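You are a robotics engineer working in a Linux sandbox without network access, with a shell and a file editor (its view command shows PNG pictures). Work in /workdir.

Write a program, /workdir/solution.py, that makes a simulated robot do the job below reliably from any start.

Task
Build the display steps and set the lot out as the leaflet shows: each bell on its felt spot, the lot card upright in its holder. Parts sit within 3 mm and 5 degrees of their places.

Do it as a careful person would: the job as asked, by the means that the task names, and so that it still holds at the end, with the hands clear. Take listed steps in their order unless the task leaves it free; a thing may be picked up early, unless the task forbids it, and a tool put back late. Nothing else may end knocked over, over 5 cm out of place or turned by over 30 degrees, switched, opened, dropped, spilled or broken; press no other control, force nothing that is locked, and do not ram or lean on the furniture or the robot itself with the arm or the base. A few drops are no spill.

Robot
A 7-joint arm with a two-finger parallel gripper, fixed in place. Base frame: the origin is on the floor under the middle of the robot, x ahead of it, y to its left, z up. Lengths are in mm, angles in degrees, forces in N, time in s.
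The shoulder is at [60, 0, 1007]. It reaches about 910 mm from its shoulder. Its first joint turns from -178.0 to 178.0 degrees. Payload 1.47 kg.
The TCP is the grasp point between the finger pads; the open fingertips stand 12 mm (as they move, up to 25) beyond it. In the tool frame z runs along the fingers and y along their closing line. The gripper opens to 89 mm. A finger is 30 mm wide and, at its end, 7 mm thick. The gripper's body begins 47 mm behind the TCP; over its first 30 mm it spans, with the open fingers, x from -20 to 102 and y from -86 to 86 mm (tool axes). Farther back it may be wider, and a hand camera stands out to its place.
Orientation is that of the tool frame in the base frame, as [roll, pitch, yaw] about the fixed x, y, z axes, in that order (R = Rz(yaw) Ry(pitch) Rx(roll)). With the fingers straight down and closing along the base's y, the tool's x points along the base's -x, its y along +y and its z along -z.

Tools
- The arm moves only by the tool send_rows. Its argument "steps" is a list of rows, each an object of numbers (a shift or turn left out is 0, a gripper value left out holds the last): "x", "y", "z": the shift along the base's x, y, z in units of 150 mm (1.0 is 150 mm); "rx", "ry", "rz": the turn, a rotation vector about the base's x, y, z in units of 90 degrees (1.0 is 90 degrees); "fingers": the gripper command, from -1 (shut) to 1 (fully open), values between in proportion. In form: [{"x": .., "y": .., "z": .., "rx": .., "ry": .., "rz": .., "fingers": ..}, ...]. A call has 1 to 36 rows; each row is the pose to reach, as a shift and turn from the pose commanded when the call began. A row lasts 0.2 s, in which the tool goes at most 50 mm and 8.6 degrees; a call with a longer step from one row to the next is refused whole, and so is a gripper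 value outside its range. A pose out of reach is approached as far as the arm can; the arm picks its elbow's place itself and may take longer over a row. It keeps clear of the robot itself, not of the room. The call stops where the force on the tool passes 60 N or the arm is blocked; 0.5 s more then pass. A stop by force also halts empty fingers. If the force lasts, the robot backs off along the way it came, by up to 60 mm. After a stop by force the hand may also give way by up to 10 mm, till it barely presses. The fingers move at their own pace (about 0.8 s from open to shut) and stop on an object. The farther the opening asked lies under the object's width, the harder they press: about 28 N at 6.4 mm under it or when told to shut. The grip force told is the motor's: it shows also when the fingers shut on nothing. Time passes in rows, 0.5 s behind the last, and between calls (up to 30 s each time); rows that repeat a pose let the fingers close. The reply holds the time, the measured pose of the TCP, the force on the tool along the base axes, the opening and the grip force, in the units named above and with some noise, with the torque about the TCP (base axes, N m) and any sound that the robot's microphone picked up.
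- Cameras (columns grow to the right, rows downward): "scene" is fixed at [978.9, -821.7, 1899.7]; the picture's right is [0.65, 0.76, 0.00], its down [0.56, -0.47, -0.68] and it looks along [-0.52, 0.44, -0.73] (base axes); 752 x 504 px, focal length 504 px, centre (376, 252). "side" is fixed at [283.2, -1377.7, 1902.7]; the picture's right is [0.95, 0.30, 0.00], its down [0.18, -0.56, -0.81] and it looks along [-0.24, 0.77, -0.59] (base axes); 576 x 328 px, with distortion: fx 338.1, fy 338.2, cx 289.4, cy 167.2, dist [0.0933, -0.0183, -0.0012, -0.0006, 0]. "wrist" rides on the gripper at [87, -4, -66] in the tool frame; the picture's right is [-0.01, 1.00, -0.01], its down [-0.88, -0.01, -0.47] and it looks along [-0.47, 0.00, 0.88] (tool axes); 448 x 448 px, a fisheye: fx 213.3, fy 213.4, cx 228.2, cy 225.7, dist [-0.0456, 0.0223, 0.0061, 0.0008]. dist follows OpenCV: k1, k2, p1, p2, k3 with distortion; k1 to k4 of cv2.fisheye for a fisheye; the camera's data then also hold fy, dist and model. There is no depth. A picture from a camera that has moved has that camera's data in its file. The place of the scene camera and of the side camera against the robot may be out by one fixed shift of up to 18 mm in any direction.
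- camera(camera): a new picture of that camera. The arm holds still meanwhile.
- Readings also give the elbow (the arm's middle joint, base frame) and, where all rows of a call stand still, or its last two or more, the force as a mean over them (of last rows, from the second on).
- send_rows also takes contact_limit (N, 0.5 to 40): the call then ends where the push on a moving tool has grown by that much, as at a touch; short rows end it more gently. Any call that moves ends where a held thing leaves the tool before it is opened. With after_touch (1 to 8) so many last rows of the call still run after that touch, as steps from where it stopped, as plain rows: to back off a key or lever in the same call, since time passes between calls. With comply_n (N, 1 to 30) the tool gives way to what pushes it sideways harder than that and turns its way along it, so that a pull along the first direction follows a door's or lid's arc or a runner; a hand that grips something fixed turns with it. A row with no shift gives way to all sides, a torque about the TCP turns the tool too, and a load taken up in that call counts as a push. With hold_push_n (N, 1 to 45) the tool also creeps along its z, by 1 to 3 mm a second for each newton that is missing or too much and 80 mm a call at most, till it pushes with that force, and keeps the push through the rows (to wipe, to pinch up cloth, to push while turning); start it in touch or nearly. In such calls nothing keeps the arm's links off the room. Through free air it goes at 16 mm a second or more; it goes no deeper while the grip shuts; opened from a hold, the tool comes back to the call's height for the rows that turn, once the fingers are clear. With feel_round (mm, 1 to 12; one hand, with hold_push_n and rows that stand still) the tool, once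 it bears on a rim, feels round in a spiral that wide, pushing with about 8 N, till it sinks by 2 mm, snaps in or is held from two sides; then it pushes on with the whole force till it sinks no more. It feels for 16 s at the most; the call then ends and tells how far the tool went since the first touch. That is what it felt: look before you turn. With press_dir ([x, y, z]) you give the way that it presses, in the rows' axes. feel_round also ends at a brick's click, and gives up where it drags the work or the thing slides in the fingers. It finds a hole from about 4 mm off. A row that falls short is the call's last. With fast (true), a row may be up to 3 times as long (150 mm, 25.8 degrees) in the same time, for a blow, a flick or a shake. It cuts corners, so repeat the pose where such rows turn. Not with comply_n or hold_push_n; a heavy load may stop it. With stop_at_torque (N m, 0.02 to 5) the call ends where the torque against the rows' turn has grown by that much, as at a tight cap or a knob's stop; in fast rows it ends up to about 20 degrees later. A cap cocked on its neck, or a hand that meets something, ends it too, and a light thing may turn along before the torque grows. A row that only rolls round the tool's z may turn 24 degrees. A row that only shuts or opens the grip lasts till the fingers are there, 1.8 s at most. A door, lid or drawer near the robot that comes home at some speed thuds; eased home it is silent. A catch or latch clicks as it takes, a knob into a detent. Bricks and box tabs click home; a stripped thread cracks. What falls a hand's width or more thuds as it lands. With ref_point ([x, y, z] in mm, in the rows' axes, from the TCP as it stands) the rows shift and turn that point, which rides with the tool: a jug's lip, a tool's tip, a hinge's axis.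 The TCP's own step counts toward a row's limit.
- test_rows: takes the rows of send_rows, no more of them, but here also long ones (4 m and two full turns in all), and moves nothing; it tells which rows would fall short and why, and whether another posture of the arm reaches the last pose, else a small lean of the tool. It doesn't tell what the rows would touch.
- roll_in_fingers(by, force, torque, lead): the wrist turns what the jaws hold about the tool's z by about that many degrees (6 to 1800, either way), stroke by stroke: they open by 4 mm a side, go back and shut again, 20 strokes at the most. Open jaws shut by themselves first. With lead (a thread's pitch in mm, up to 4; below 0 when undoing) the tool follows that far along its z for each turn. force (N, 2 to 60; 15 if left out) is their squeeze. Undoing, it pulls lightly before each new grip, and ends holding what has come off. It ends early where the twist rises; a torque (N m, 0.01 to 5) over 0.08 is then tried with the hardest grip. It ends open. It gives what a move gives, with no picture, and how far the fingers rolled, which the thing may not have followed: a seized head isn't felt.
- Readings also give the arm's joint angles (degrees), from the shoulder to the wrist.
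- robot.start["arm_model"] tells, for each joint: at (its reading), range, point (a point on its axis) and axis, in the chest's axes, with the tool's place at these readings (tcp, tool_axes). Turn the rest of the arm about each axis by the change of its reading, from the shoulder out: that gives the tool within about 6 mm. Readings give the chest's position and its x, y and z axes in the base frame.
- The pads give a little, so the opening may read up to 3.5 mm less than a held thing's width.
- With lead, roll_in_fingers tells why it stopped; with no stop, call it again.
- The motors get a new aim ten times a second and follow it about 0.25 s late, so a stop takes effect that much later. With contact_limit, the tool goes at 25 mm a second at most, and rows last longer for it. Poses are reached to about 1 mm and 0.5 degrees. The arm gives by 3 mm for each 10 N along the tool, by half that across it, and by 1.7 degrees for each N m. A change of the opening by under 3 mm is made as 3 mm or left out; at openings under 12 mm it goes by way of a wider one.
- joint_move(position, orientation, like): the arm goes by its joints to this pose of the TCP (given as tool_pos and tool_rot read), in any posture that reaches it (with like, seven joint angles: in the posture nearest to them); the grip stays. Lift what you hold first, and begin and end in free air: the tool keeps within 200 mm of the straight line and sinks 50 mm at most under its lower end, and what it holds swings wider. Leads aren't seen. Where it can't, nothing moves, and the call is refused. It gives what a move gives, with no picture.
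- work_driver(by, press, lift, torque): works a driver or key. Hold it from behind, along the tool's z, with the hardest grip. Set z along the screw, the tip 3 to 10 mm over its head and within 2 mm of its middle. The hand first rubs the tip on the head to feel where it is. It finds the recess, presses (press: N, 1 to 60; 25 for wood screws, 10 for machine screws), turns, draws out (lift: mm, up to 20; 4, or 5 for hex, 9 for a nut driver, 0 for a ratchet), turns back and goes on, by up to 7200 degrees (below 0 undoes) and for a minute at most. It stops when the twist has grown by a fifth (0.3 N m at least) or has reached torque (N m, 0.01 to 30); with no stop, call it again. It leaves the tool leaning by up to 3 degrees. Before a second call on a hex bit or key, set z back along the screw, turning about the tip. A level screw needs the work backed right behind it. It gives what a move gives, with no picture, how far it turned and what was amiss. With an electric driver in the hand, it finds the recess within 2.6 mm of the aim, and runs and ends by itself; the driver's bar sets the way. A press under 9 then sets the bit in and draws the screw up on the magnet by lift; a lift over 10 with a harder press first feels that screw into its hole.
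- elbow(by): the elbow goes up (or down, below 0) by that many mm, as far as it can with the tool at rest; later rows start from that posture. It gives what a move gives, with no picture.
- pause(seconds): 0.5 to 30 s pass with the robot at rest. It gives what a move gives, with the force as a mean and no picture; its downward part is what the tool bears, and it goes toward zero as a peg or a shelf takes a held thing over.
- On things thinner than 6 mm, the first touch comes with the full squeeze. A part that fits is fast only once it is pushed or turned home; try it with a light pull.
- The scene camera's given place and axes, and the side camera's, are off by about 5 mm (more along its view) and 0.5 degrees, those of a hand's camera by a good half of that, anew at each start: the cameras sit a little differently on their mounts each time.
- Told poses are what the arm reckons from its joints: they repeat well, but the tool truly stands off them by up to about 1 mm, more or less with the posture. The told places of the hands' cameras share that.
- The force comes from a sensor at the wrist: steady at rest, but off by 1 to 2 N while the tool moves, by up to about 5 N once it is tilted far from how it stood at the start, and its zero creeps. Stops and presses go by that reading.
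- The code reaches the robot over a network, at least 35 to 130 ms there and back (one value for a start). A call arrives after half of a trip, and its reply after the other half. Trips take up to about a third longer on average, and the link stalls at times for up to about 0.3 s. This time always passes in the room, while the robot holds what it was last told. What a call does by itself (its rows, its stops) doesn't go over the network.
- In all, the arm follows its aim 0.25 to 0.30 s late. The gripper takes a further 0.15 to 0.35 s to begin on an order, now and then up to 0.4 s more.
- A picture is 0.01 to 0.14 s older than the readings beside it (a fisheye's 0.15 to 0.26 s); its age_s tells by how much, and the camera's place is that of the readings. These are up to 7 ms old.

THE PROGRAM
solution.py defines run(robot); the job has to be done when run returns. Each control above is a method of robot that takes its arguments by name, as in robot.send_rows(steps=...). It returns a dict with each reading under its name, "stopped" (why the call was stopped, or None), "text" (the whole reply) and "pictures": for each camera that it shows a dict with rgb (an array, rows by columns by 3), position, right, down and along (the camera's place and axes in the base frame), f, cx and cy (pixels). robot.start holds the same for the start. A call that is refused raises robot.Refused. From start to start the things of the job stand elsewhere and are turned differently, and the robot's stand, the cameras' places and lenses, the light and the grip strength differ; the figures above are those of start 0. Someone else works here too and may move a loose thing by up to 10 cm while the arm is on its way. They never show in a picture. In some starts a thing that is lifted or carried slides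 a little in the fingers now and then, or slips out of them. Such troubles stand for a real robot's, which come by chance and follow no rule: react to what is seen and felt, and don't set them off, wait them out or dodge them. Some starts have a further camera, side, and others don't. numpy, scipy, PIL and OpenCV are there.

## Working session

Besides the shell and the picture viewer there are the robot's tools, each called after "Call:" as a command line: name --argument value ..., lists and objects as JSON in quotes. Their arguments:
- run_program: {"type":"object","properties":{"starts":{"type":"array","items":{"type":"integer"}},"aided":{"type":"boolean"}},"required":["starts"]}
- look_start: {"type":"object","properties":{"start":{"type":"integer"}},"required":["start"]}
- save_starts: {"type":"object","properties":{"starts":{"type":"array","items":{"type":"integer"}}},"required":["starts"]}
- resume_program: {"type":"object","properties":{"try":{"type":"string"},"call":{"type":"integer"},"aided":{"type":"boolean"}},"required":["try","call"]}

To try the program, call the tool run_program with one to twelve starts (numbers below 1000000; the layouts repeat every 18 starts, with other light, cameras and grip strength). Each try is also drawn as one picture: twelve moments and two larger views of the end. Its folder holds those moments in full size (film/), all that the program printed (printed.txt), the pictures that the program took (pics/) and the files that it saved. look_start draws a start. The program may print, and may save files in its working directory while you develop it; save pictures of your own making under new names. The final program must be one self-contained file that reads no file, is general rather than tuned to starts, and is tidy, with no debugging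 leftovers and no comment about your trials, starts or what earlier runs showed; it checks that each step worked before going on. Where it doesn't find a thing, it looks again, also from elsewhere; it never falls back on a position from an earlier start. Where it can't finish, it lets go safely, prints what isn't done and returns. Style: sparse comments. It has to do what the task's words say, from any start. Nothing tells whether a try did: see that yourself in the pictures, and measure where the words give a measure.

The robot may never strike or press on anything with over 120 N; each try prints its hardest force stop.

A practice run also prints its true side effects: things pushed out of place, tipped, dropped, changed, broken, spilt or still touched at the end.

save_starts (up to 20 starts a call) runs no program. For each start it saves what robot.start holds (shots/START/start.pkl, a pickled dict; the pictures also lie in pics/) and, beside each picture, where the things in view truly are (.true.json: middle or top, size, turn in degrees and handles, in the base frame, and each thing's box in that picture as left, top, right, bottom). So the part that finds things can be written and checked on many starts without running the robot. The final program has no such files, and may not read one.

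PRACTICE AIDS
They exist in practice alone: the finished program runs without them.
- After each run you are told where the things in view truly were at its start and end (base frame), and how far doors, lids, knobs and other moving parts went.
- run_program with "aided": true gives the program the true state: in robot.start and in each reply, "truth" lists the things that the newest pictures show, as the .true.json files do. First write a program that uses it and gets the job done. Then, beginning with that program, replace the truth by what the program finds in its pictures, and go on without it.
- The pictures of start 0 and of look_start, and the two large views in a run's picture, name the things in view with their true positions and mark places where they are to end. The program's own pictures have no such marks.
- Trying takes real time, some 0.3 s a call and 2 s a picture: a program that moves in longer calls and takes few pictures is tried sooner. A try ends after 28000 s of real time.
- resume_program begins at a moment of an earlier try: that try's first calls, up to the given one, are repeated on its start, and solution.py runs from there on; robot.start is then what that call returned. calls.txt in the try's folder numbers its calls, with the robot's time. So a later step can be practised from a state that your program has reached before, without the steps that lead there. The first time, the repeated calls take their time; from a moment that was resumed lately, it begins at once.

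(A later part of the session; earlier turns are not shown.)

Call:
run_program --starts '[106,107,108,109,110,111,112,113,114,115]'

```text
start 106: the program ran to its end; ended at 911 s after 662 calls; force stops 0; side effects: none; picture: runs/039_start106/film.png
truly, at the start (base frame, mm): display board middle [449.0, 229.0, 760.0], turned -131.0 degrees; stepped cheek middle [745.0, 154.0, 809.0], turned -120.0 degrees; stepped cheek middle [767.0, 192.0, 809.0], turned -120.0 degrees; slotted brace middle [283.0, 594.0, 776.0], turned 141.0 degrees; display tread middle [175.0, 446.0, 765.0], turned 140.0 degrees; display tread middle [203.0, 504.0, 765.0], turned 141.0 degrees; display tread middle [246.0, 557.0, 765.0], turned 141.0 degrees; brass knob bell middle [656.0, 60.0, 774.0], turned -51.0 degrees; nickel knob bell middle [705.0, 19.0, 774.0], turned -135.0 degrees; copper knob bell middle [609.0, 73.0, 774.0], turned -58.0 degrees; blue enamel bell middle [643.0, 109.0, 783.0], turned -136.0 degrees; red enamel bell middle [701.0, 63.0, 783.0], turned 43.0 degrees; green enamel bell middle [756.0, -17.0, 783.0], turned -66.0 degrees; tall nickel bell middle [711.0, 112.0, 793.0], turned 30.0 degrees; tall copper bell middle [636.0, 177.0, 793.0], turned 62.0 degrees; tall brass bell middle [780.0, 65.0, 793.0], turned 172.0 degrees
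truly, at the end (base frame, mm): display board middle [449.0, 229.0, 760.0], turned -131.0 degrees; stepped cheek middle [516.0, 275.0, 807.0], turned -131.0 degrees; stepped cheek middle [413.0, 157.0, 807.0], turned -131.0 degrees; slotted brace middle [515.0, 172.0, 828.0], turned 49.0 degrees; display tread middle [426.0, 250.0, 793.0], turned 49.0 degrees; display tread middle [464.0, 216.0, 825.0], turned 49.0 degrees; display tread middle [503.0, 182.0, 856.0], turned 49.0 degrees; brass knob bell middle [457.0, 287.0, 818.0], turned 86.0 degrees; nickel knob bell middle [425.0, 249.0, 818.0], turned 4.0 degrees; copper knob bell middle [394.0, 214.0, 818.0], turned 81.0 degrees; blue enamel bell middle [496.0, 252.0, 858.0], turned -12.0 degrees; red enamel bell middle [464.0, 215.0, 858.0], turned -2.0 degrees; green enamel bell middle [434.0, 179.0, 858.0], turned 73.0 degrees; tall nickel bell middle [535.0, 218.0, 899.0], turned 49.0 degrees; tall copper bell middle [503.0, 181.0, 899.0], turned 81.0 degrees; tall brass bell middle [471.0, 145.0, 899.0], turned -154.0 degrees
Setting the red enamel: the red enamel is not where it was.
The steps are built and the lot is set out.

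start 107: the program ran to its end; ended at 1058 s after 789 calls; force stops 0; side effects: none; picture: runs/039_start107/film.png
truly, at the start (base frame, mm): display board middle [483.0, 278.0, 747.0], turned 158.0 degrees; stepped cheek middle [736.0, 116.0, 796.0], turned -135.0 degrees; stepped cheek middle [768.0, 148.0, 796.0], turned -135.0 degrees; slotted brace middle [360.0, 634.0, 763.0], turned 128.0 degrees; display tread middle [205.0, 520.0, 752.0], turned 128.0 degrees; display tread middle [260.0, 562.0, 752.0], turned 128.0 degrees; display tread middle [315.0, 605.0, 752.0], turned 128.0 degrees; brass knob bell middle [767.0, 33.0, 761.0], turned 109.0 degrees; nickel knob bell middle [641.0, 77.0, 761.0], turned -58.0 degrees; copper knob bell middle [641.0, -9.0, 761.0], turned 134.0 degrees; blue enamel bell middle [602.0, 29.0, 770.0], turned -71.0 degrees; red enamel bell middle [578.0, 91.0, 770.0], turned 151.0 degrees; green enamel bell middle [680.0, -49.0, 770.0], turned 39.0 degrees; tall nickel bell middle [703.0, 39.0, 780.0], turned -46.0 degrees; tall copper bell middle [608.0, 136.0, 780.0], turned -174.0 degrees; tall brass bell middle [694.0, 104.0, 780.0], turned 104.0 degrees
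truly, at the end (base frame, mm): display board middle [484.0, 278.0, 747.0], turned 157.0 degrees; stepped cheek middle [549.0, 228.0, 795.0], turned 157.0 degrees; stepped cheek middle [402.0, 289.0, 795.0], turned 157.0 degrees; slotted brace middle [449.0, 196.0, 816.0], turned -22.0 degrees; display tread middle [497.0, 308.0, 780.0], turned -22.0 degrees; display tread middle [476.0, 259.0, 812.0], turned -23.0 degrees; display tread middle [456.0, 210.0, 845.0], turned -22.0 degrees; brass knob bell middle [541.0, 288.0, 805.0], turned 176.0 degrees; nickel knob bell middle [497.0, 308.0, 805.0], turned -5.0 degrees; copper knob bell middle [451.0, 327.0, 805.0], turned -165.0 degrees; blue enamel bell middle [521.0, 239.0, 846.0], turned -4.0 degrees; red enamel bell middle [476.0, 258.0, 846.0], turned -127.0 degrees; green enamel bell middle [431.0, 277.0, 846.0], turned 104.0 degrees; tall nickel bell middle [500.0, 191.0, 889.0], turned -24.0 degrees; tall copper bell middle [456.0, 210.0, 889.0], turned -166.0 degrees; tall brass bell middle [410.0, 229.0, 889.0], turned 96.0 degrees
Setting the card: the part slipped out of the fingers.
Setting the card: the card was not found.
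Setting the card: the card was not found.
Setting the card: the card was not found.
Stopped because not all of the lot could be set out. Not done: card.

start 108: the program ran to its end; ended at 863 s after 646 calls; force stops 0; side effects: none; picture: runs/039_start108/film.png
truly, at the start (base frame, mm): display board middle [505.0, 211.0, 752.0], turned -148.0 degrees; stepped cheek middle [794.0, 42.0, 803.0], turned -150.0 degrees; stepped cheek middle [835.0, 65.0, 803.0], turned -150.0 degrees; slotted brace middle [315.0, 554.0, 769.0], turned 130.0 degrees; display tread middle [160.0, 430.0, 757.0], turned 130.0 degrees; display tread middle [210.0, 480.0, 757.0], turned 129.0 degrees; display tread middle [270.0, 523.0, 757.0], turned 130.0 degrees; brass knob bell middle [654.0, -15.0, 767.0], turned 107.0 degrees; nickel knob bell middle [623.0, 27.0, 767.0], turned 78.0 degrees; copper knob bell middle [683.0, -66.0, 767.0], turned -21.0 degrees; blue enamel bell middle [726.0, -37.0, 776.0], turned 97.0 degrees; red enamel bell middle [755.0, 38.0, 776.0], turned -73.0 degrees; green enamel bell middle [672.0, 33.0, 776.0], turned -34.0 degrees; tall nickel bell middle [700.0, -128.0, 786.0], turned 88.0 degrees; tall copper bell middle [783.0, -91.0, 786.0], turned 37.0 degrees; tall brass bell middle [705.0, 87.0, 786.0], turned 81.0 degrees
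truly, at the end (base frame, mm): display board middle [505.0, 211.0, 752.0], turned -148.0 degrees; stepped cheek middle [585.0, 236.0, 801.0], turned -148.0 degrees; stepped cheek middle [447.0, 149.0, 801.0], turned -148.0 degrees; slotted brace middle [553.0, 133.0, 824.0], turned 32.0 degrees; display tread middle [488.0, 239.0, 787.0], turned 32.0 degrees; display tread middle [516.0, 192.0, 820.0], turned 32.0 degrees; display tread middle [545.0, 146.0, 853.0], turned 32.0 degrees; brass knob bell middle [531.0, 265.0, 812.0], turned -101.0 degrees; nickel knob bell middle [487.0, 238.0, 812.0], turned -160.0 degrees; copper knob bell middle [444.0, 213.0, 812.0], turned 101.0 degrees; blue enamel bell middle [559.0, 219.0, 855.0], turned -141.0 degrees; red enamel bell middle [517.0, 192.0, 855.0], turned 49.0 degrees; green enamel bell middle [473.0, 166.0, 855.0], turned 88.0 degrees; tall nickel bell middle [588.0, 174.0, 898.0], turned 120.0 degrees; tall copper bell middle [545.0, 147.0, 898.0], turned 54.0 degrees; tall brass bell middle [501.0, 119.0, 898.0], turned 83.0 degrees
The steps are built and the lot is set out.

start 109: the program ran to its end; ended at 1048 s after 746 calls; force stops 0; side effects: none; picture: runs/039_start109/film.png
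truly, at the start (base frame, mm): display board middle [581.0, 91.0, 758.0], turned -68.0 degrees; stepped cheek middle [784.0, -128.0, 808.0], turned -156.0 degrees; stepped cheek middle [825.0, -109.0, 808.0], turned -156.0 degrees; slotted brace middle [465.0, 473.0, 775.0], turned 136.0 degrees; display tread middle [336.0, 340.0, 763.0], turned 137.0 degrees; display tread middle [376.0, 387.0, 763.0], turned 136.0 degrees; display tread middle [425.0, 438.0, 763.0], turned 133.0 degrees; brass knob bell middle [711.0, -200.0, 772.0], turned 66.0 degrees; nickel knob bell middle [605.0, -97.0, 772.0], turned 69.0 degrees; copper knob bell middle [668.0, -227.0, 772.0], turned -33.0 degrees; blue enamel bell middle [731.0, -141.0, 781.0], turned 35.0 degrees; red enamel bell middle [626.0, -149.0, 781.0], turned 137.0 degrees; green enamel bell middle [667.0, -126.0, 781.0], turned -34.0 degrees; tall nickel bell middle [705.0, -43.0, 791.0], turned -51.0 degrees; tall copper bell middle [698.0, -263.0, 791.0], turned 54.0 degrees; tall brass bell middle [785.0, -245.0, 791.0], turned -123.0 degrees
truly, at the end (base frame, mm): display board middle [580.0, 91.0, 758.0], turned -68.0 degrees; stepped cheek middle [569.0, 173.0, 806.0], turned -68.0 degrees; stepped cheek middle [630.0, 25.0, 806.0], turned -68.0 degrees; slotted brace middle [662.0, 125.0, 828.0], turned -68.0 degrees; display tread middle [549.0, 79.0, 792.0], turned -67.0 degrees; display tread middle [599.0, 99.0, 824.0], turned -67.0 degrees; display tread middle [648.0, 120.0, 857.0], turned -67.0 degrees; brass knob bell middle [530.0, 125.0, 817.0], turned 109.0 degrees; nickel knob bell middle [550.0, 79.0, 817.0], turned -60.0 degrees; copper knob bell middle [569.0, 33.0, 817.0],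 turned -175.0 degrees; blue enamel bell middle [580.0, 146.0, 858.0], turned -72.0 degrees; red enamel bell middle [599.0, 99.0, 858.0], turned -20.0 degrees; green enamel bell middle [619.0, 54.0, 858.0], turned -177.0 degrees; tall nickel bell middle [629.0, 166.0, 901.0], turned 16.0 degrees; tall copper bell middle [648.0, 120.0, 901.0], turned 32.0 degrees; tall brass bell middle [667.0, 75.0, 901.0], turned -161.0 degrees
Setting the blue enamel: the part slipped out of the fingers.
The steps are built and the lot is set out.

start 110: the program ran to its end; ended at 905 s after 666 calls; force stops 0; side effects: none; picture: runs/039_start110/film.png
truly, at the start (base frame, mm): display board middle [529.0, 221.0, 761.0], turned 170.0 degrees; stepped cheek middle [764.0, -40.0, 811.0], turned -148.0 degrees; stepped cheek middle [803.0, -16.0, 811.0], turned -148.0 degrees; slotted brace middle [380.0, 529.0, 778.0], turned 138.0 degrees; display tread middle [246.0, 387.0, 766.0], turned 138.0 degrees; display tread middle [293.0, 440.0, 766.0], turned 139.0 degrees; display tread middle [340.0, 492.0, 766.0], turned 138.0 degrees; brass knob bell middle [765.0, -124.0, 775.0], turned 47.0 degrees; nickel knob bell middle [591.0, -69.0, 775.0], turned -140.0 degrees; copper knob bell middle [676.0, -208.0, 775.0], turned 74.0 degrees; blue enamel bell middle [663.0, -51.0, 784.0], turned 74.0 degrees; red enamel bell middle [670.0, 8.0, 784.0], turned 75.0 degrees; green enamel bell middle [652.0, -160.0, 784.0], turned -101.0 degrees; tall nickel bell middle [752.0, -175.0, 795.0], turned 48.0 degrees; tall copper bell middle [700.0, -148.0, 795.0], turned 31.0 degrees; tall brass bell middle [716.0, -35.0, 795.0], turned -139.0 degrees
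truly, at the end (base frame, mm): display board middle [529.0, 221.0, 761.0], turned 170.0 degrees; stepped cheek middle [604.0, 185.0, 809.0], turned 170.0 degrees; stepped cheek middle [446.0, 215.0, 809.0], turned 170.0 degrees; slotted brace middle [512.0, 132.0, 831.0], turned -11.0 degrees; display tread middle [535.0, 253.0, 795.0], turned -11.0 degrees; display tread middle [525.0, 200.0, 827.0], turned -10.0 degrees; display tread middle [516.0, 147.0, 860.0], turned -10.0 degrees; brass knob bell middle [584.0, 243.0, 820.0], turned -38.0 degrees; nickel knob bell middle [536.0, 252.0, 820.0], turned -45.0 degrees; copper knob bell middle [487.0, 262.0, 820.0], turned 169.0 degrees; blue enamel bell middle [575.0, 191.0, 862.0], turned 153.0 degrees; red enamel bell middle [526.0, 199.0, 862.0], turned 155.0 degrees; green enamel bell middle [477.0, 208.0, 862.0], turned -6.0 degrees; tall nickel bell middle [565.0, 138.0, 904.0], turned 83.0 degrees; tall copper bell middle [516.0, 146.0, 904.0], turned 66.0 degrees; tall brass bell middle [467.0, 156.0, 904.0], turned -119.0 degrees
The steps are built and the lot is set out.

start 111: the program ran to its end; ended at 867 s after 649 calls; force stops 0; side effects: none; picture: runs/039_start111/film.png
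truly, at the start (base frame, mm): display board middle [456.0, 367.0, 753.0], turned -97.0 degrees; stepped cheek middle [723.0, 209.0, 801.0], turned -133.0 degrees; stepped cheek middle [754.0, 241.0, 801.0], turned -133.0 degrees; slotted brace middle [245.0, 627.0, 769.0], turned 137.0 degrees; display tread middle [113.0, 491.0, 758.0], turned 137.0 degrees; display tread middle [160.0, 541.0, 758.0], turned 137.0 degrees; display tread middle [208.0, 583.0, 758.0], turned 137.0 degrees; brass knob bell middle [694.0, 35.0, 767.0], turned -34.0 degrees; nickel knob bell middle [563.0, 141.0, 767.0], turned 7.0 degrees; copper knob bell middle [651.0, 75.0, 767.0], turned -160.0 degrees; blue enamel bell middle [679.0, 116.0, 775.0], turned 90.0 degrees; red enamel bell middle [610.0, 108.0, 775.0], turned -38.0 degrees; green enamel bell middle [758.0, 92.0, 775.0], turned -131.0 degrees; tall nickel bell middle [614.0, 169.0, 785.0], turned -115.0 degrees; tall copper bell middle [670.0, 175.0, 785.0], turned -174.0 degrees; tall brass bell middle [633.0, 226.0, 785.0], turned 36.0 degrees
truly, at the end (base frame, mm): display board middle [455.0, 367.0, 753.0], turned -97.0 degrees; stepped cheek middle [485.0, 442.0, 799.0], turned -97.0 degrees; stepped cheek middle [466.0, 287.0, 799.0], turned -97.0 degrees; slotted brace middle [541.0, 355.0, 821.0], turned 83.0 degrees; display tread middle [425.0, 371.0, 786.0], turned 83.0 degrees; display tread middle [476.0, 365.0, 817.0], turned 83.0 degrees; display tread middle [527.0, 358.0, 849.0], turned 83.0 degrees; brass knob bell middle [431.0, 419.0, 810.0], turned 138.0 degrees; nickel knob bell middle [424.0, 371.0, 810.0], turned 162.0 degrees; copper knob bell middle [418.0, 323.0, 810.0], turned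 12.0 degrees; blue enamel bell middle [481.0, 412.0, 850.0], turned -112.0 degrees; red enamel bell middle [476.0, 364.0, 850.0], turned 120.0 degrees; green enamel bell middle [470.0, 316.0, 850.0], turned 42.0 degrees; tall nickel bell middle [532.0, 405.0, 892.0], turned -92.0 degrees; tall copper bell middle [527.0, 358.0, 892.0], turned -137.0 degrees; tall brass bell middle [521.0, 310.0, 892.0], turned 74.0 degrees
The steps are built and the lot is set out.

start 112: the program ran to its end; ended at 932 s after 669 calls; force stops 0; side effects: none; picture: runs/039_start112/film.png
truly, at the start (base frame, mm): display board middle [486.0, 148.0, 751.0], turned 59.0 degrees; stepped cheek middle [684.0, -59.0, 801.0], turned -135.0 degrees; stepped cheek middle [716.0, -27.0, 801.0], turned -135.0 degrees; slotted brace middle [418.0, 472.0, 768.0], turned 122.0 degrees; display tread middle [251.0, 373.0, 756.0], turned 122.0 degrees; display tread middle [310.0, 410.0, 756.0], turned 122.0 degrees; display tread middle [374.0, 456.0, 756.0], turned 119.0 degrees; brass knob bell middle [517.0, -122.0, 765.0], turned 22.0 degrees; nickel knob bell middle [586.0, -110.0, 765.0], turned 70.0 degrees; copper knob bell middle [621.0, -230.0, 765.0], turned -62.0 degrees; blue enamel bell middle [662.0, -162.0, 775.0], turned 172.0 degrees; red enamel bell middle [569.0, -34.0, 775.0], turned 156.0 degrees; green enamel bell middle [559.0, -145.0, 775.0], turned 43.0 degrees; tall nickel bell middle [728.0, -164.0, 785.0], turned 131.0 degrees; tall copper bell middle [669.0, -111.0, 785.0], turned -166.0 degrees; tall brass bell middle [601.0, -175.0, 785.0], turned -60.0 degrees
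truly, at the end (base frame, mm): display board middle [487.0, 148.0, 751.0], turned 59.0 degrees; stepped cheek middle [428.0, 90.0, 799.0], turned 59.0 degrees; stepped cheek middle [510.0, 227.0, 799.0], turned 59.0 degrees; slotted brace middle [410.0, 194.0, 821.0], turned 59.0 degrees; display tread middle [515.0, 132.0, 785.0], turned 59.0 degrees; display tread middle [469.0, 158.0, 817.0], turned 59.0 degrees; display tread middle [423.0, 187.0, 850.0], turned 59.0 degrees; brass knob bell middle [489.0, 89.0, 810.0], turned 6.0 degrees; nickel knob bell middle [513.0, 132.0, 810.0], turned 53.0 degrees; copper knob bell middle [540.0, 174.0, 810.0], turned -78.0 degrees; blue enamel bell middle [442.0, 117.0, 852.0], turned 156.0 degrees; red enamel bell middle [469.0, 159.0, 852.0], turned 125.0 degrees; green enamel bell middle [495.0, 201.0, 852.0], turned -48.0 degrees; tall nickel bell middle [397.0, 144.0, 894.0], turned 175.0 degrees; tall copper bell middle [423.0, 186.0, 894.0], turned -121.0 degrees; tall brass bell middle [448.0, 228.0, 894.0], turned -16.0 degrees
Setting the copper knob: the fingers missed the copper knob.
The steps are built and the lot is set out.

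start 113: the program ran to its end; ended at 880 s after 637 calls; force stops 0; side effects: none; picture: runs/039_start113/film.png
truly, at the start (base frame, mm): display board middle [477.0, 245.0, 747.0], turned 123.0 degrees; stepped cheek middle [701.0, 19.0, 799.0], turned -132.0 degrees; stepped cheek middle [733.0, 55.0, 799.0], turned -132.0 degrees; slotted brace middle [300.0, 594.0, 764.0], turned 137.0 degrees; display tread middle [159.0, 450.0, 752.0], turned -39.0 degrees; display tread middle [209.0, 503.0, 752.0], turned 137.0 degrees; display tread middle [259.0, 557.0, 752.0], turned 137.0 degrees; brass knob bell middle [715.0, -50.0, 762.0], turned 114.0 degrees; nickel knob bell middle [674.0, -78.0, 762.0], turned -128.0 degrees; copper knob bell middle [605.0, 40.0, 762.0], turned 30.0 degrees; blue enamel bell middle [589.0, -7.0, 771.0], turned -153.0 degrees; red enamel bell middle [521.0, -50.0, 771.0], turned 103.0 degrees; green enamel bell middle [756.0, -79.0, 771.0], turned 25.0 degrees; tall nickel bell middle [646.0, -157.0, 781.0], turned -77.0 degrees; tall copper bell middle [566.0, -70.0, 781.0], turned 124.0 degrees; tall brass bell middle [656.0, 0.0, 781.0], turned -153.0 degrees
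truly, at the end (base frame, mm): display board middle [477.0, 245.0, 747.0], turned 123.0 degrees; stepped cheek middle [504.0, 164.0, 797.0], turned 123.0 degrees; stepped cheek middle [414.0, 303.0, 797.0], turned 123.0 degrees; slotted brace middle [399.0, 195.0, 819.0], turned -57.0 degrees; display tread middle [505.0, 264.0, 782.0], turned 123.0 degrees; display tread middle [458.0, 233.0, 815.0], turned -57.0 degrees; display tread middle [411.0, 204.0, 849.0], turned -57.0 degrees; brass knob bell middle [533.0, 221.0, 808.0], turned 132.0 degrees; nickel knob bell middle [505.0, 263.0, 808.0], turned -95.0 degrees; copper knob bell middle [477.0, 308.0, 808.0], turned 63.0 degrees; blue enamel bell middle [486.0, 191.0, 851.0], turned -120.0 degrees; red enamel bell middle [458.0, 234.0, 851.0], turned 136.0 degrees; green enamel bell middle [429.0, 277.0, 851.0], turned 58.0 degrees; tall nickel bell middle [439.0, 161.0, 895.0], turned -44.0 degrees; tall copper bell middle [412.0, 205.0, 895.0], turned 112.0 degrees; tall brass bell middle [384.0, 247.0, 895.0], turned -60.0 degrees
The steps are built and the lot is set out.

start 114: the program ran to its end; ended at 3451 s after 2283 calls; force stops 0; side effects: none; picture: runs/039_start114/film.png
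truly, at the start (base frame, mm): display board middle [373.0, 304.0, 745.0], turned 11.0 degrees; stepped cheek middle [672.0, 220.0, 794.0], turned -121.0 degrees; stepped cheek middle [695.0, 259.0, 794.0], turned -121.0 degrees; slotted brace middle [179.0, 654.0, 761.0], turned 147.0 degrees; display tread middle [70.0, 497.0, 750.0], turned 142.0 degrees; display tread middle [108.0, 555.0, 750.0], turned 147.0 degrees; display tread middle [141.0, 608.0, 750.0], turned 147.0 degrees; brass knob bell middle [517.0, 126.0, 759.0], turned -140.0 degrees; nickel knob bell middle [660.0, 39.0, 759.0], turned 3.0 degrees; copper knob bell middle [681.0, 95.0, 759.0], turned -119.0 degrees; blue enamel bell middle [560.0, 104.0, 768.0], turned 63.0 degrees; red enamel bell middle [587.0, 171.0, 768.0], turned -92.0 degrees; green enamel bell middle [729.0, 148.0, 768.0], turned -94.0 degrees; tall nickel bell middle [614.0, 68.0, 778.0], turned 68.0 degrees; tall copper bell middle [637.0, 186.0, 778.0], turned -153.0 degrees; tall brass bell middle [558.0, 236.0, 778.0], turned -128.0 degrees
truly, at the end (base frame, mm): display board middle [373.0, 304.0, 745.0], turned 11.0 degrees; stepped cheek middle [292.0, 309.0, 792.0], turned 11.0 degrees; stepped cheek middle [446.0, 338.0, 792.0], turned 11.0 degrees; slotted brace middle [357.0, 390.0, 814.0], turned 11.0 degrees; display tread middle [379.0, 272.0, 778.0], turned 11.0 degrees; display tread middle [370.0, 324.0, 810.0], turned 11.0 degrees; display tread middle [360.0, 376.0, 842.0], turned 11.0 degrees; brass knob bell middle [331.0, 264.0, 803.0], turned 126.0 degrees; nickel knob bell middle [380.0, 273.0, 803.0], turned -75.0 degrees; copper knob bell middle [431.0, 276.0, 792.0], turned -94.0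 degrees; blue enamel bell middle [322.0, 316.0, 844.0], turned -19.0 degrees; red enamel bell middle [370.0, 324.0, 844.0], turned -179.0 degrees; green enamel bell middle [417.0, 333.0, 844.0], turned 174.0 degrees; tall nickel bell middle [313.0, 367.0, 885.0], turned 128.0 degrees; tall copper bell middle [360.0, 375.0, 885.0], turned -127.0 degrees; tall brass bell middle [407.0, 384.0, 885.0], turned -118.0 degrees
card: the card is not where it was.
Setting the card: the card is not where it was.
Setting the card: the card is not where it was.
Setting the copper knob: there is no way to grip the copper knob.
Setting the copper knob: there is no way to grip the copper knob.
Setting the copper knob: there is no way to grip the copper knob.
Setting the copper knob: there is no way to grip the copper knob.
Setting the copper knob: there is no way to grip the copper knob.
Setting the copper knob: there is no way to grip the copper knob.
Setting the copper knob: there is no way to grip the copper knob.
Setting the copper knob: there is no way to grip the copper knob.
Setting the copper knob: there is no way to grip the copper knob.
Setting the copper knob: there is no way to grip the copper knob.
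Setting the card: the card is not where it was.
Setting the card: the card is not where it was.
Setting the card: the card is not where it was.
Setting the card: there is no way to grip the card.
Setting the card: the card is not where it was.
Setting the card: the card is not where it was.
Setting the card: the card is not where it was.
Setting the card: the card is not where it was.
Setting the card: the card is not where it was.
Setting the card: the card is not where it was.
Setting the copper knob: there is no way to grip the copper knob.
Setting the copper knob: there is no way to grip the copper knob.
Setting the copper knob: there is no way to grip the copper knob.
Setting the copper knob: there is no way to grip the copper knob.
Setting the copper knob: there is no way to grip the copper knob.
Setting the copper knob: there is no way to grip the copper knob.
Setting the copper knob: there is no way to grip the copper knob.
Setting the copper knob: there is no way to grip the copper knob.
Setting the copper knob: there is no way to grip the copper knob.
Setting the copper knob: there is no way to grip the copper knob.
Setting the card: the card is not where it was.
Setting the card: the card is not where it was.
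Setting the card: the fingers missed the card.
Setting the card: the fingers missed the card.
Setting the card: the card is not where it was.
Setting the card: there is no way to grip the card.
Setting the card: the card is not where it was.
Setting the card: the card is not where it was.
Setting the card: the card is not where it was.
Setting the card: the card is not where it was.
Stopped because not all of the lot could be set out. Not done: copper knob, card.

start 115: the program ran to its end; ended at 1907 s after 1084 calls; force stops 0; side effects: none; picture: runs/039_start115/film.png
truly, at the start (base frame, mm): display board middle [477.0, 209.0, 761.0], turned 29.0 degrees; stepped cheek middle [749.0, -4.0, 809.0], turned -140.0 degrees; stepped cheek middle [783.0, 24.0, 809.0], turned -140.0 degrees; slotted brace middle [385.0, 548.0, 777.0], turned 136.0 degrees; display tread middle [263.0, 388.0, 766.0], turned 141.0 degrees; display tread middle [298.0, 448.0, 766.0], turned 138.0 degrees; display tread middle [344.0, 498.0, 766.0], turned 138.0 degrees; brass knob bell middle [567.0, -14.0, 775.0], turned -68.0 degrees; nickel knob bell middle [613.0, -82.0, 775.0], turned 4.0 degrees; copper knob bell middle [652.0, -32.0, 775.0], turned -67.0 degrees; blue enamel bell middle [690.0, -179.0, 783.0], turned -72.0 degrees; red enamel bell middle [639.0, -121.0, 783.0], turned -18.0 degrees; green enamel bell middle [728.0, -155.0, 783.0], turned 61.0 degrees; tall nickel bell middle [630.0, 32.0, 793.0], turned -10.0 degrees; tall copper bell middle [749.0, -104.0, 793.0], turned -139.0 degrees; tall brass bell middle [699.0, -100.0, 793.0], turned -127.0 degrees
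truly, at the end (base frame, mm): display board middle [477.0, 207.0, 761.0], turned 29.0 degrees; stepped cheek middle [535.0, 262.0, 807.0], turned 29.0 degrees; stepped cheek middle [400.0, 187.0, 807.0], turned 29.0 degrees; slotted brace middle [435.0, 282.0, 829.0], turned 29.0 degrees; display tread middle [492.0, 179.0, 794.0], turned 29.0 degrees; display tread middle [467.0, 224.0, 825.0], turned 29.0 degrees; display tread middle [442.0, 269.0, 856.0], turned 29.0 degrees; brass knob bell middle [450.0, 157.0, 818.0], turned -131.0 degrees; nickel knob bell middle [492.0, 180.0, 818.0], turned -44.0 degrees; copper knob bell middle [534.0, 204.0, 818.0], turned -133.0 degrees; blue enamel bell middle [425.0, 202.0, 858.0], turned -150.0 degrees; red enamel bell middle [467.0, 225.0, 858.0], turned -65.0 degrees; green enamel bell middle [509.0, 248.0, 858.0], turned -75.0 degrees; tall nickel bell middle [400.0, 247.0, 899.0], turned 17.0 degrees; tall copper bell middle [440.0, 271.0, 899.0], turned -77.0 degrees; tall brass bell middle [484.0, 293.0, 899.0], turned -57.0 degrees
Setting the cheek: the part slipped out of the fingers.
Setting the cheek: the fingers missed the cheek.
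Setting the cheek: the fingers missed the cheek.
Setting the cheek: the fingers missed the cheek.
Setting the cheek: the fingers missed the cheek.
Setting the cheek: the fingers missed the cheek.
Setting the cheek: the fingers missed the cheek.
Setting the cheek: the fingers missed the cheek.
Setting the cheek: the fingers missed the cheek.
Setting the brace: the part slipped out of the fingers.
Setting the copper tall: the copper tall was not found.
Setting the red enamel: the red enamel is not where it was.
Setting the green enamel: the green enamel is not where it was.
The steps are built and the lot is set out.
```

```bash
cd /workdir; ls runs | tail -15; for s in 107 114 115; do echo "=== $s"; cat runs/039_start$s/printed.txt; ls runs/039_start$s; done
```

```text
038_start103
038_start104
038_start73
038_start96
038_start98
039_start106
039_start107
039_start108
039_start109
039_start110
039_start111
039_start112
039_start113
039_start114
039_start115
=== 107
Setting the card: the part slipped out of the fingers.
Setting the card: the card was not found.
Setting the card: the card was not found.
Setting the card: the card was not found.
Stopped because not all of the lot could be set out. Not done: card.
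calls.txt
film
film.png
pics
printed.txt
solution.py
=== 114
Setting the red enamel: the part slipped out of the fingers.
Setting the green enamel: the green enamel is not where it was.
Setting the copper knob: the part slipped out of the fingers.
Setting the copper knob: the copper knob is not where it was.
Setting the copper knob: the copper knob is not where it was.
Setting the copper knob: there is no way to grip the copper knob.
Setting the copper knob: there is no way to grip the copper knob.
Setting the copper knob: there is no way to grip the copper knob.
Setting the copper knob: there is no way to grip the copper knob.
Setting the copper knob: there is no way to grip the copper knob.
Setting the copper knob: there is no way to grip the copper knob.
Setting the card: the part slipped out of the fingers.
Setting the card: the card is not where it was.
Setting the card: the card is not where it was.
Setting the card: the card is not where it was.
Setting the card: the card is not where it was.
Setting the card: the card is not where it was.
Setting the card: the card is not where it was.
Setting the card: the card is not where it was.
Setting the card: the card is not where it was.
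Setting the card: the card is not where it was.
Setting the copper knob: there is no way to grip the copper knob.
Setting the copper knob: there is no way to grip the copper knob.
Setting the copper knob: there is no way to grip the copper knob.
Setting the copper knob: there is no way to grip the copper knob.
Setting the copper knob: there is no way to grip the copper knob.
Setting the copper knob: there is no way to grip the copper knob.
Setting the copper knob: there is no way to grip the copper knob.
Setting the copper knob: there is no way to grip the copper knob.
Setting the copper knob: there is no way to grip the copper knob.
Setting the copper knob: there is no way to grip the copper knob.
Setting the card: the card is not where it was.
Setting the card: the card is not where it was.
Setting the card: the card is not where it was.
Setting the card: there is no way to grip the card.
Setting the card: the card is not where it was.
Setting the card: the card is not where it was.
Setting the card: the card is not where it was.
Setting the card: the card is not where it was.
Setting the card: the card is not where it was.
Setting the card: the card is not where it was.
Setting the copper knob: there is no way to grip the copper knob.
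Setting the copper knob: there is no way to grip the copper knob.
Setting the copper knob: there is no way to grip the copper knob.
Setting the copper knob: there is no way to grip the copper knob.
Setting the copper knob: there is no way to grip the copper knob.
Setting the copper knob: there is no way to grip the copper knob.
Setting the copper knob: there is no way to grip the copper knob.
Setting the copper knob: there is no way to grip the copper knob.
Setting the copper knob: there is no way to grip the copper knob.
Setting the copper knob: there is no way to grip the copper knob.
Setting the card: the card is not where it was.
Setting the card: the card is not where it was.
Setting the card: the fingers missed the card.
Setting the card: the fingers missed the card.
Setting the card: the card is not where it was.
Setting the card: there is no way to grip the card.
Setting the card: the card is not where it was.
Setting the card: the card is not where it was.
Setting the card: the card is not where it was.
Setting the card: the card is not where it was.
Stopped because not all of the lot could be set out. Not done: copper knob, card.
calls.txt
film
film.png
pics
printed.txt
solution.py
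=== 115
Setting the cheek: the part slipped out of the fingers.
Setting the cheek: the fingers missed the cheek.
Setting the cheek: the fingers missed the cheek.
Setting the cheek: the fingers missed the cheek.
Setting the cheek: the fingers missed the cheek.
Setting the cheek: the fingers missed the cheek.
Setting the cheek: the fingers missed the cheek.
Setting the cheek: the fingers missed the cheek.
Setting the cheek: the fingers missed the cheek.
Setting the brace: the part slipped out of the fingers.
Setting the copper tall: the copper tall was not found.
Setting the red enamel: the red enamel is not where it was.
Setting the green enamel: the green enamel is not where it was.
The steps are built and the lot is set out.
calls.txt
film
film.png
pics
printed.txt
solution.py
```

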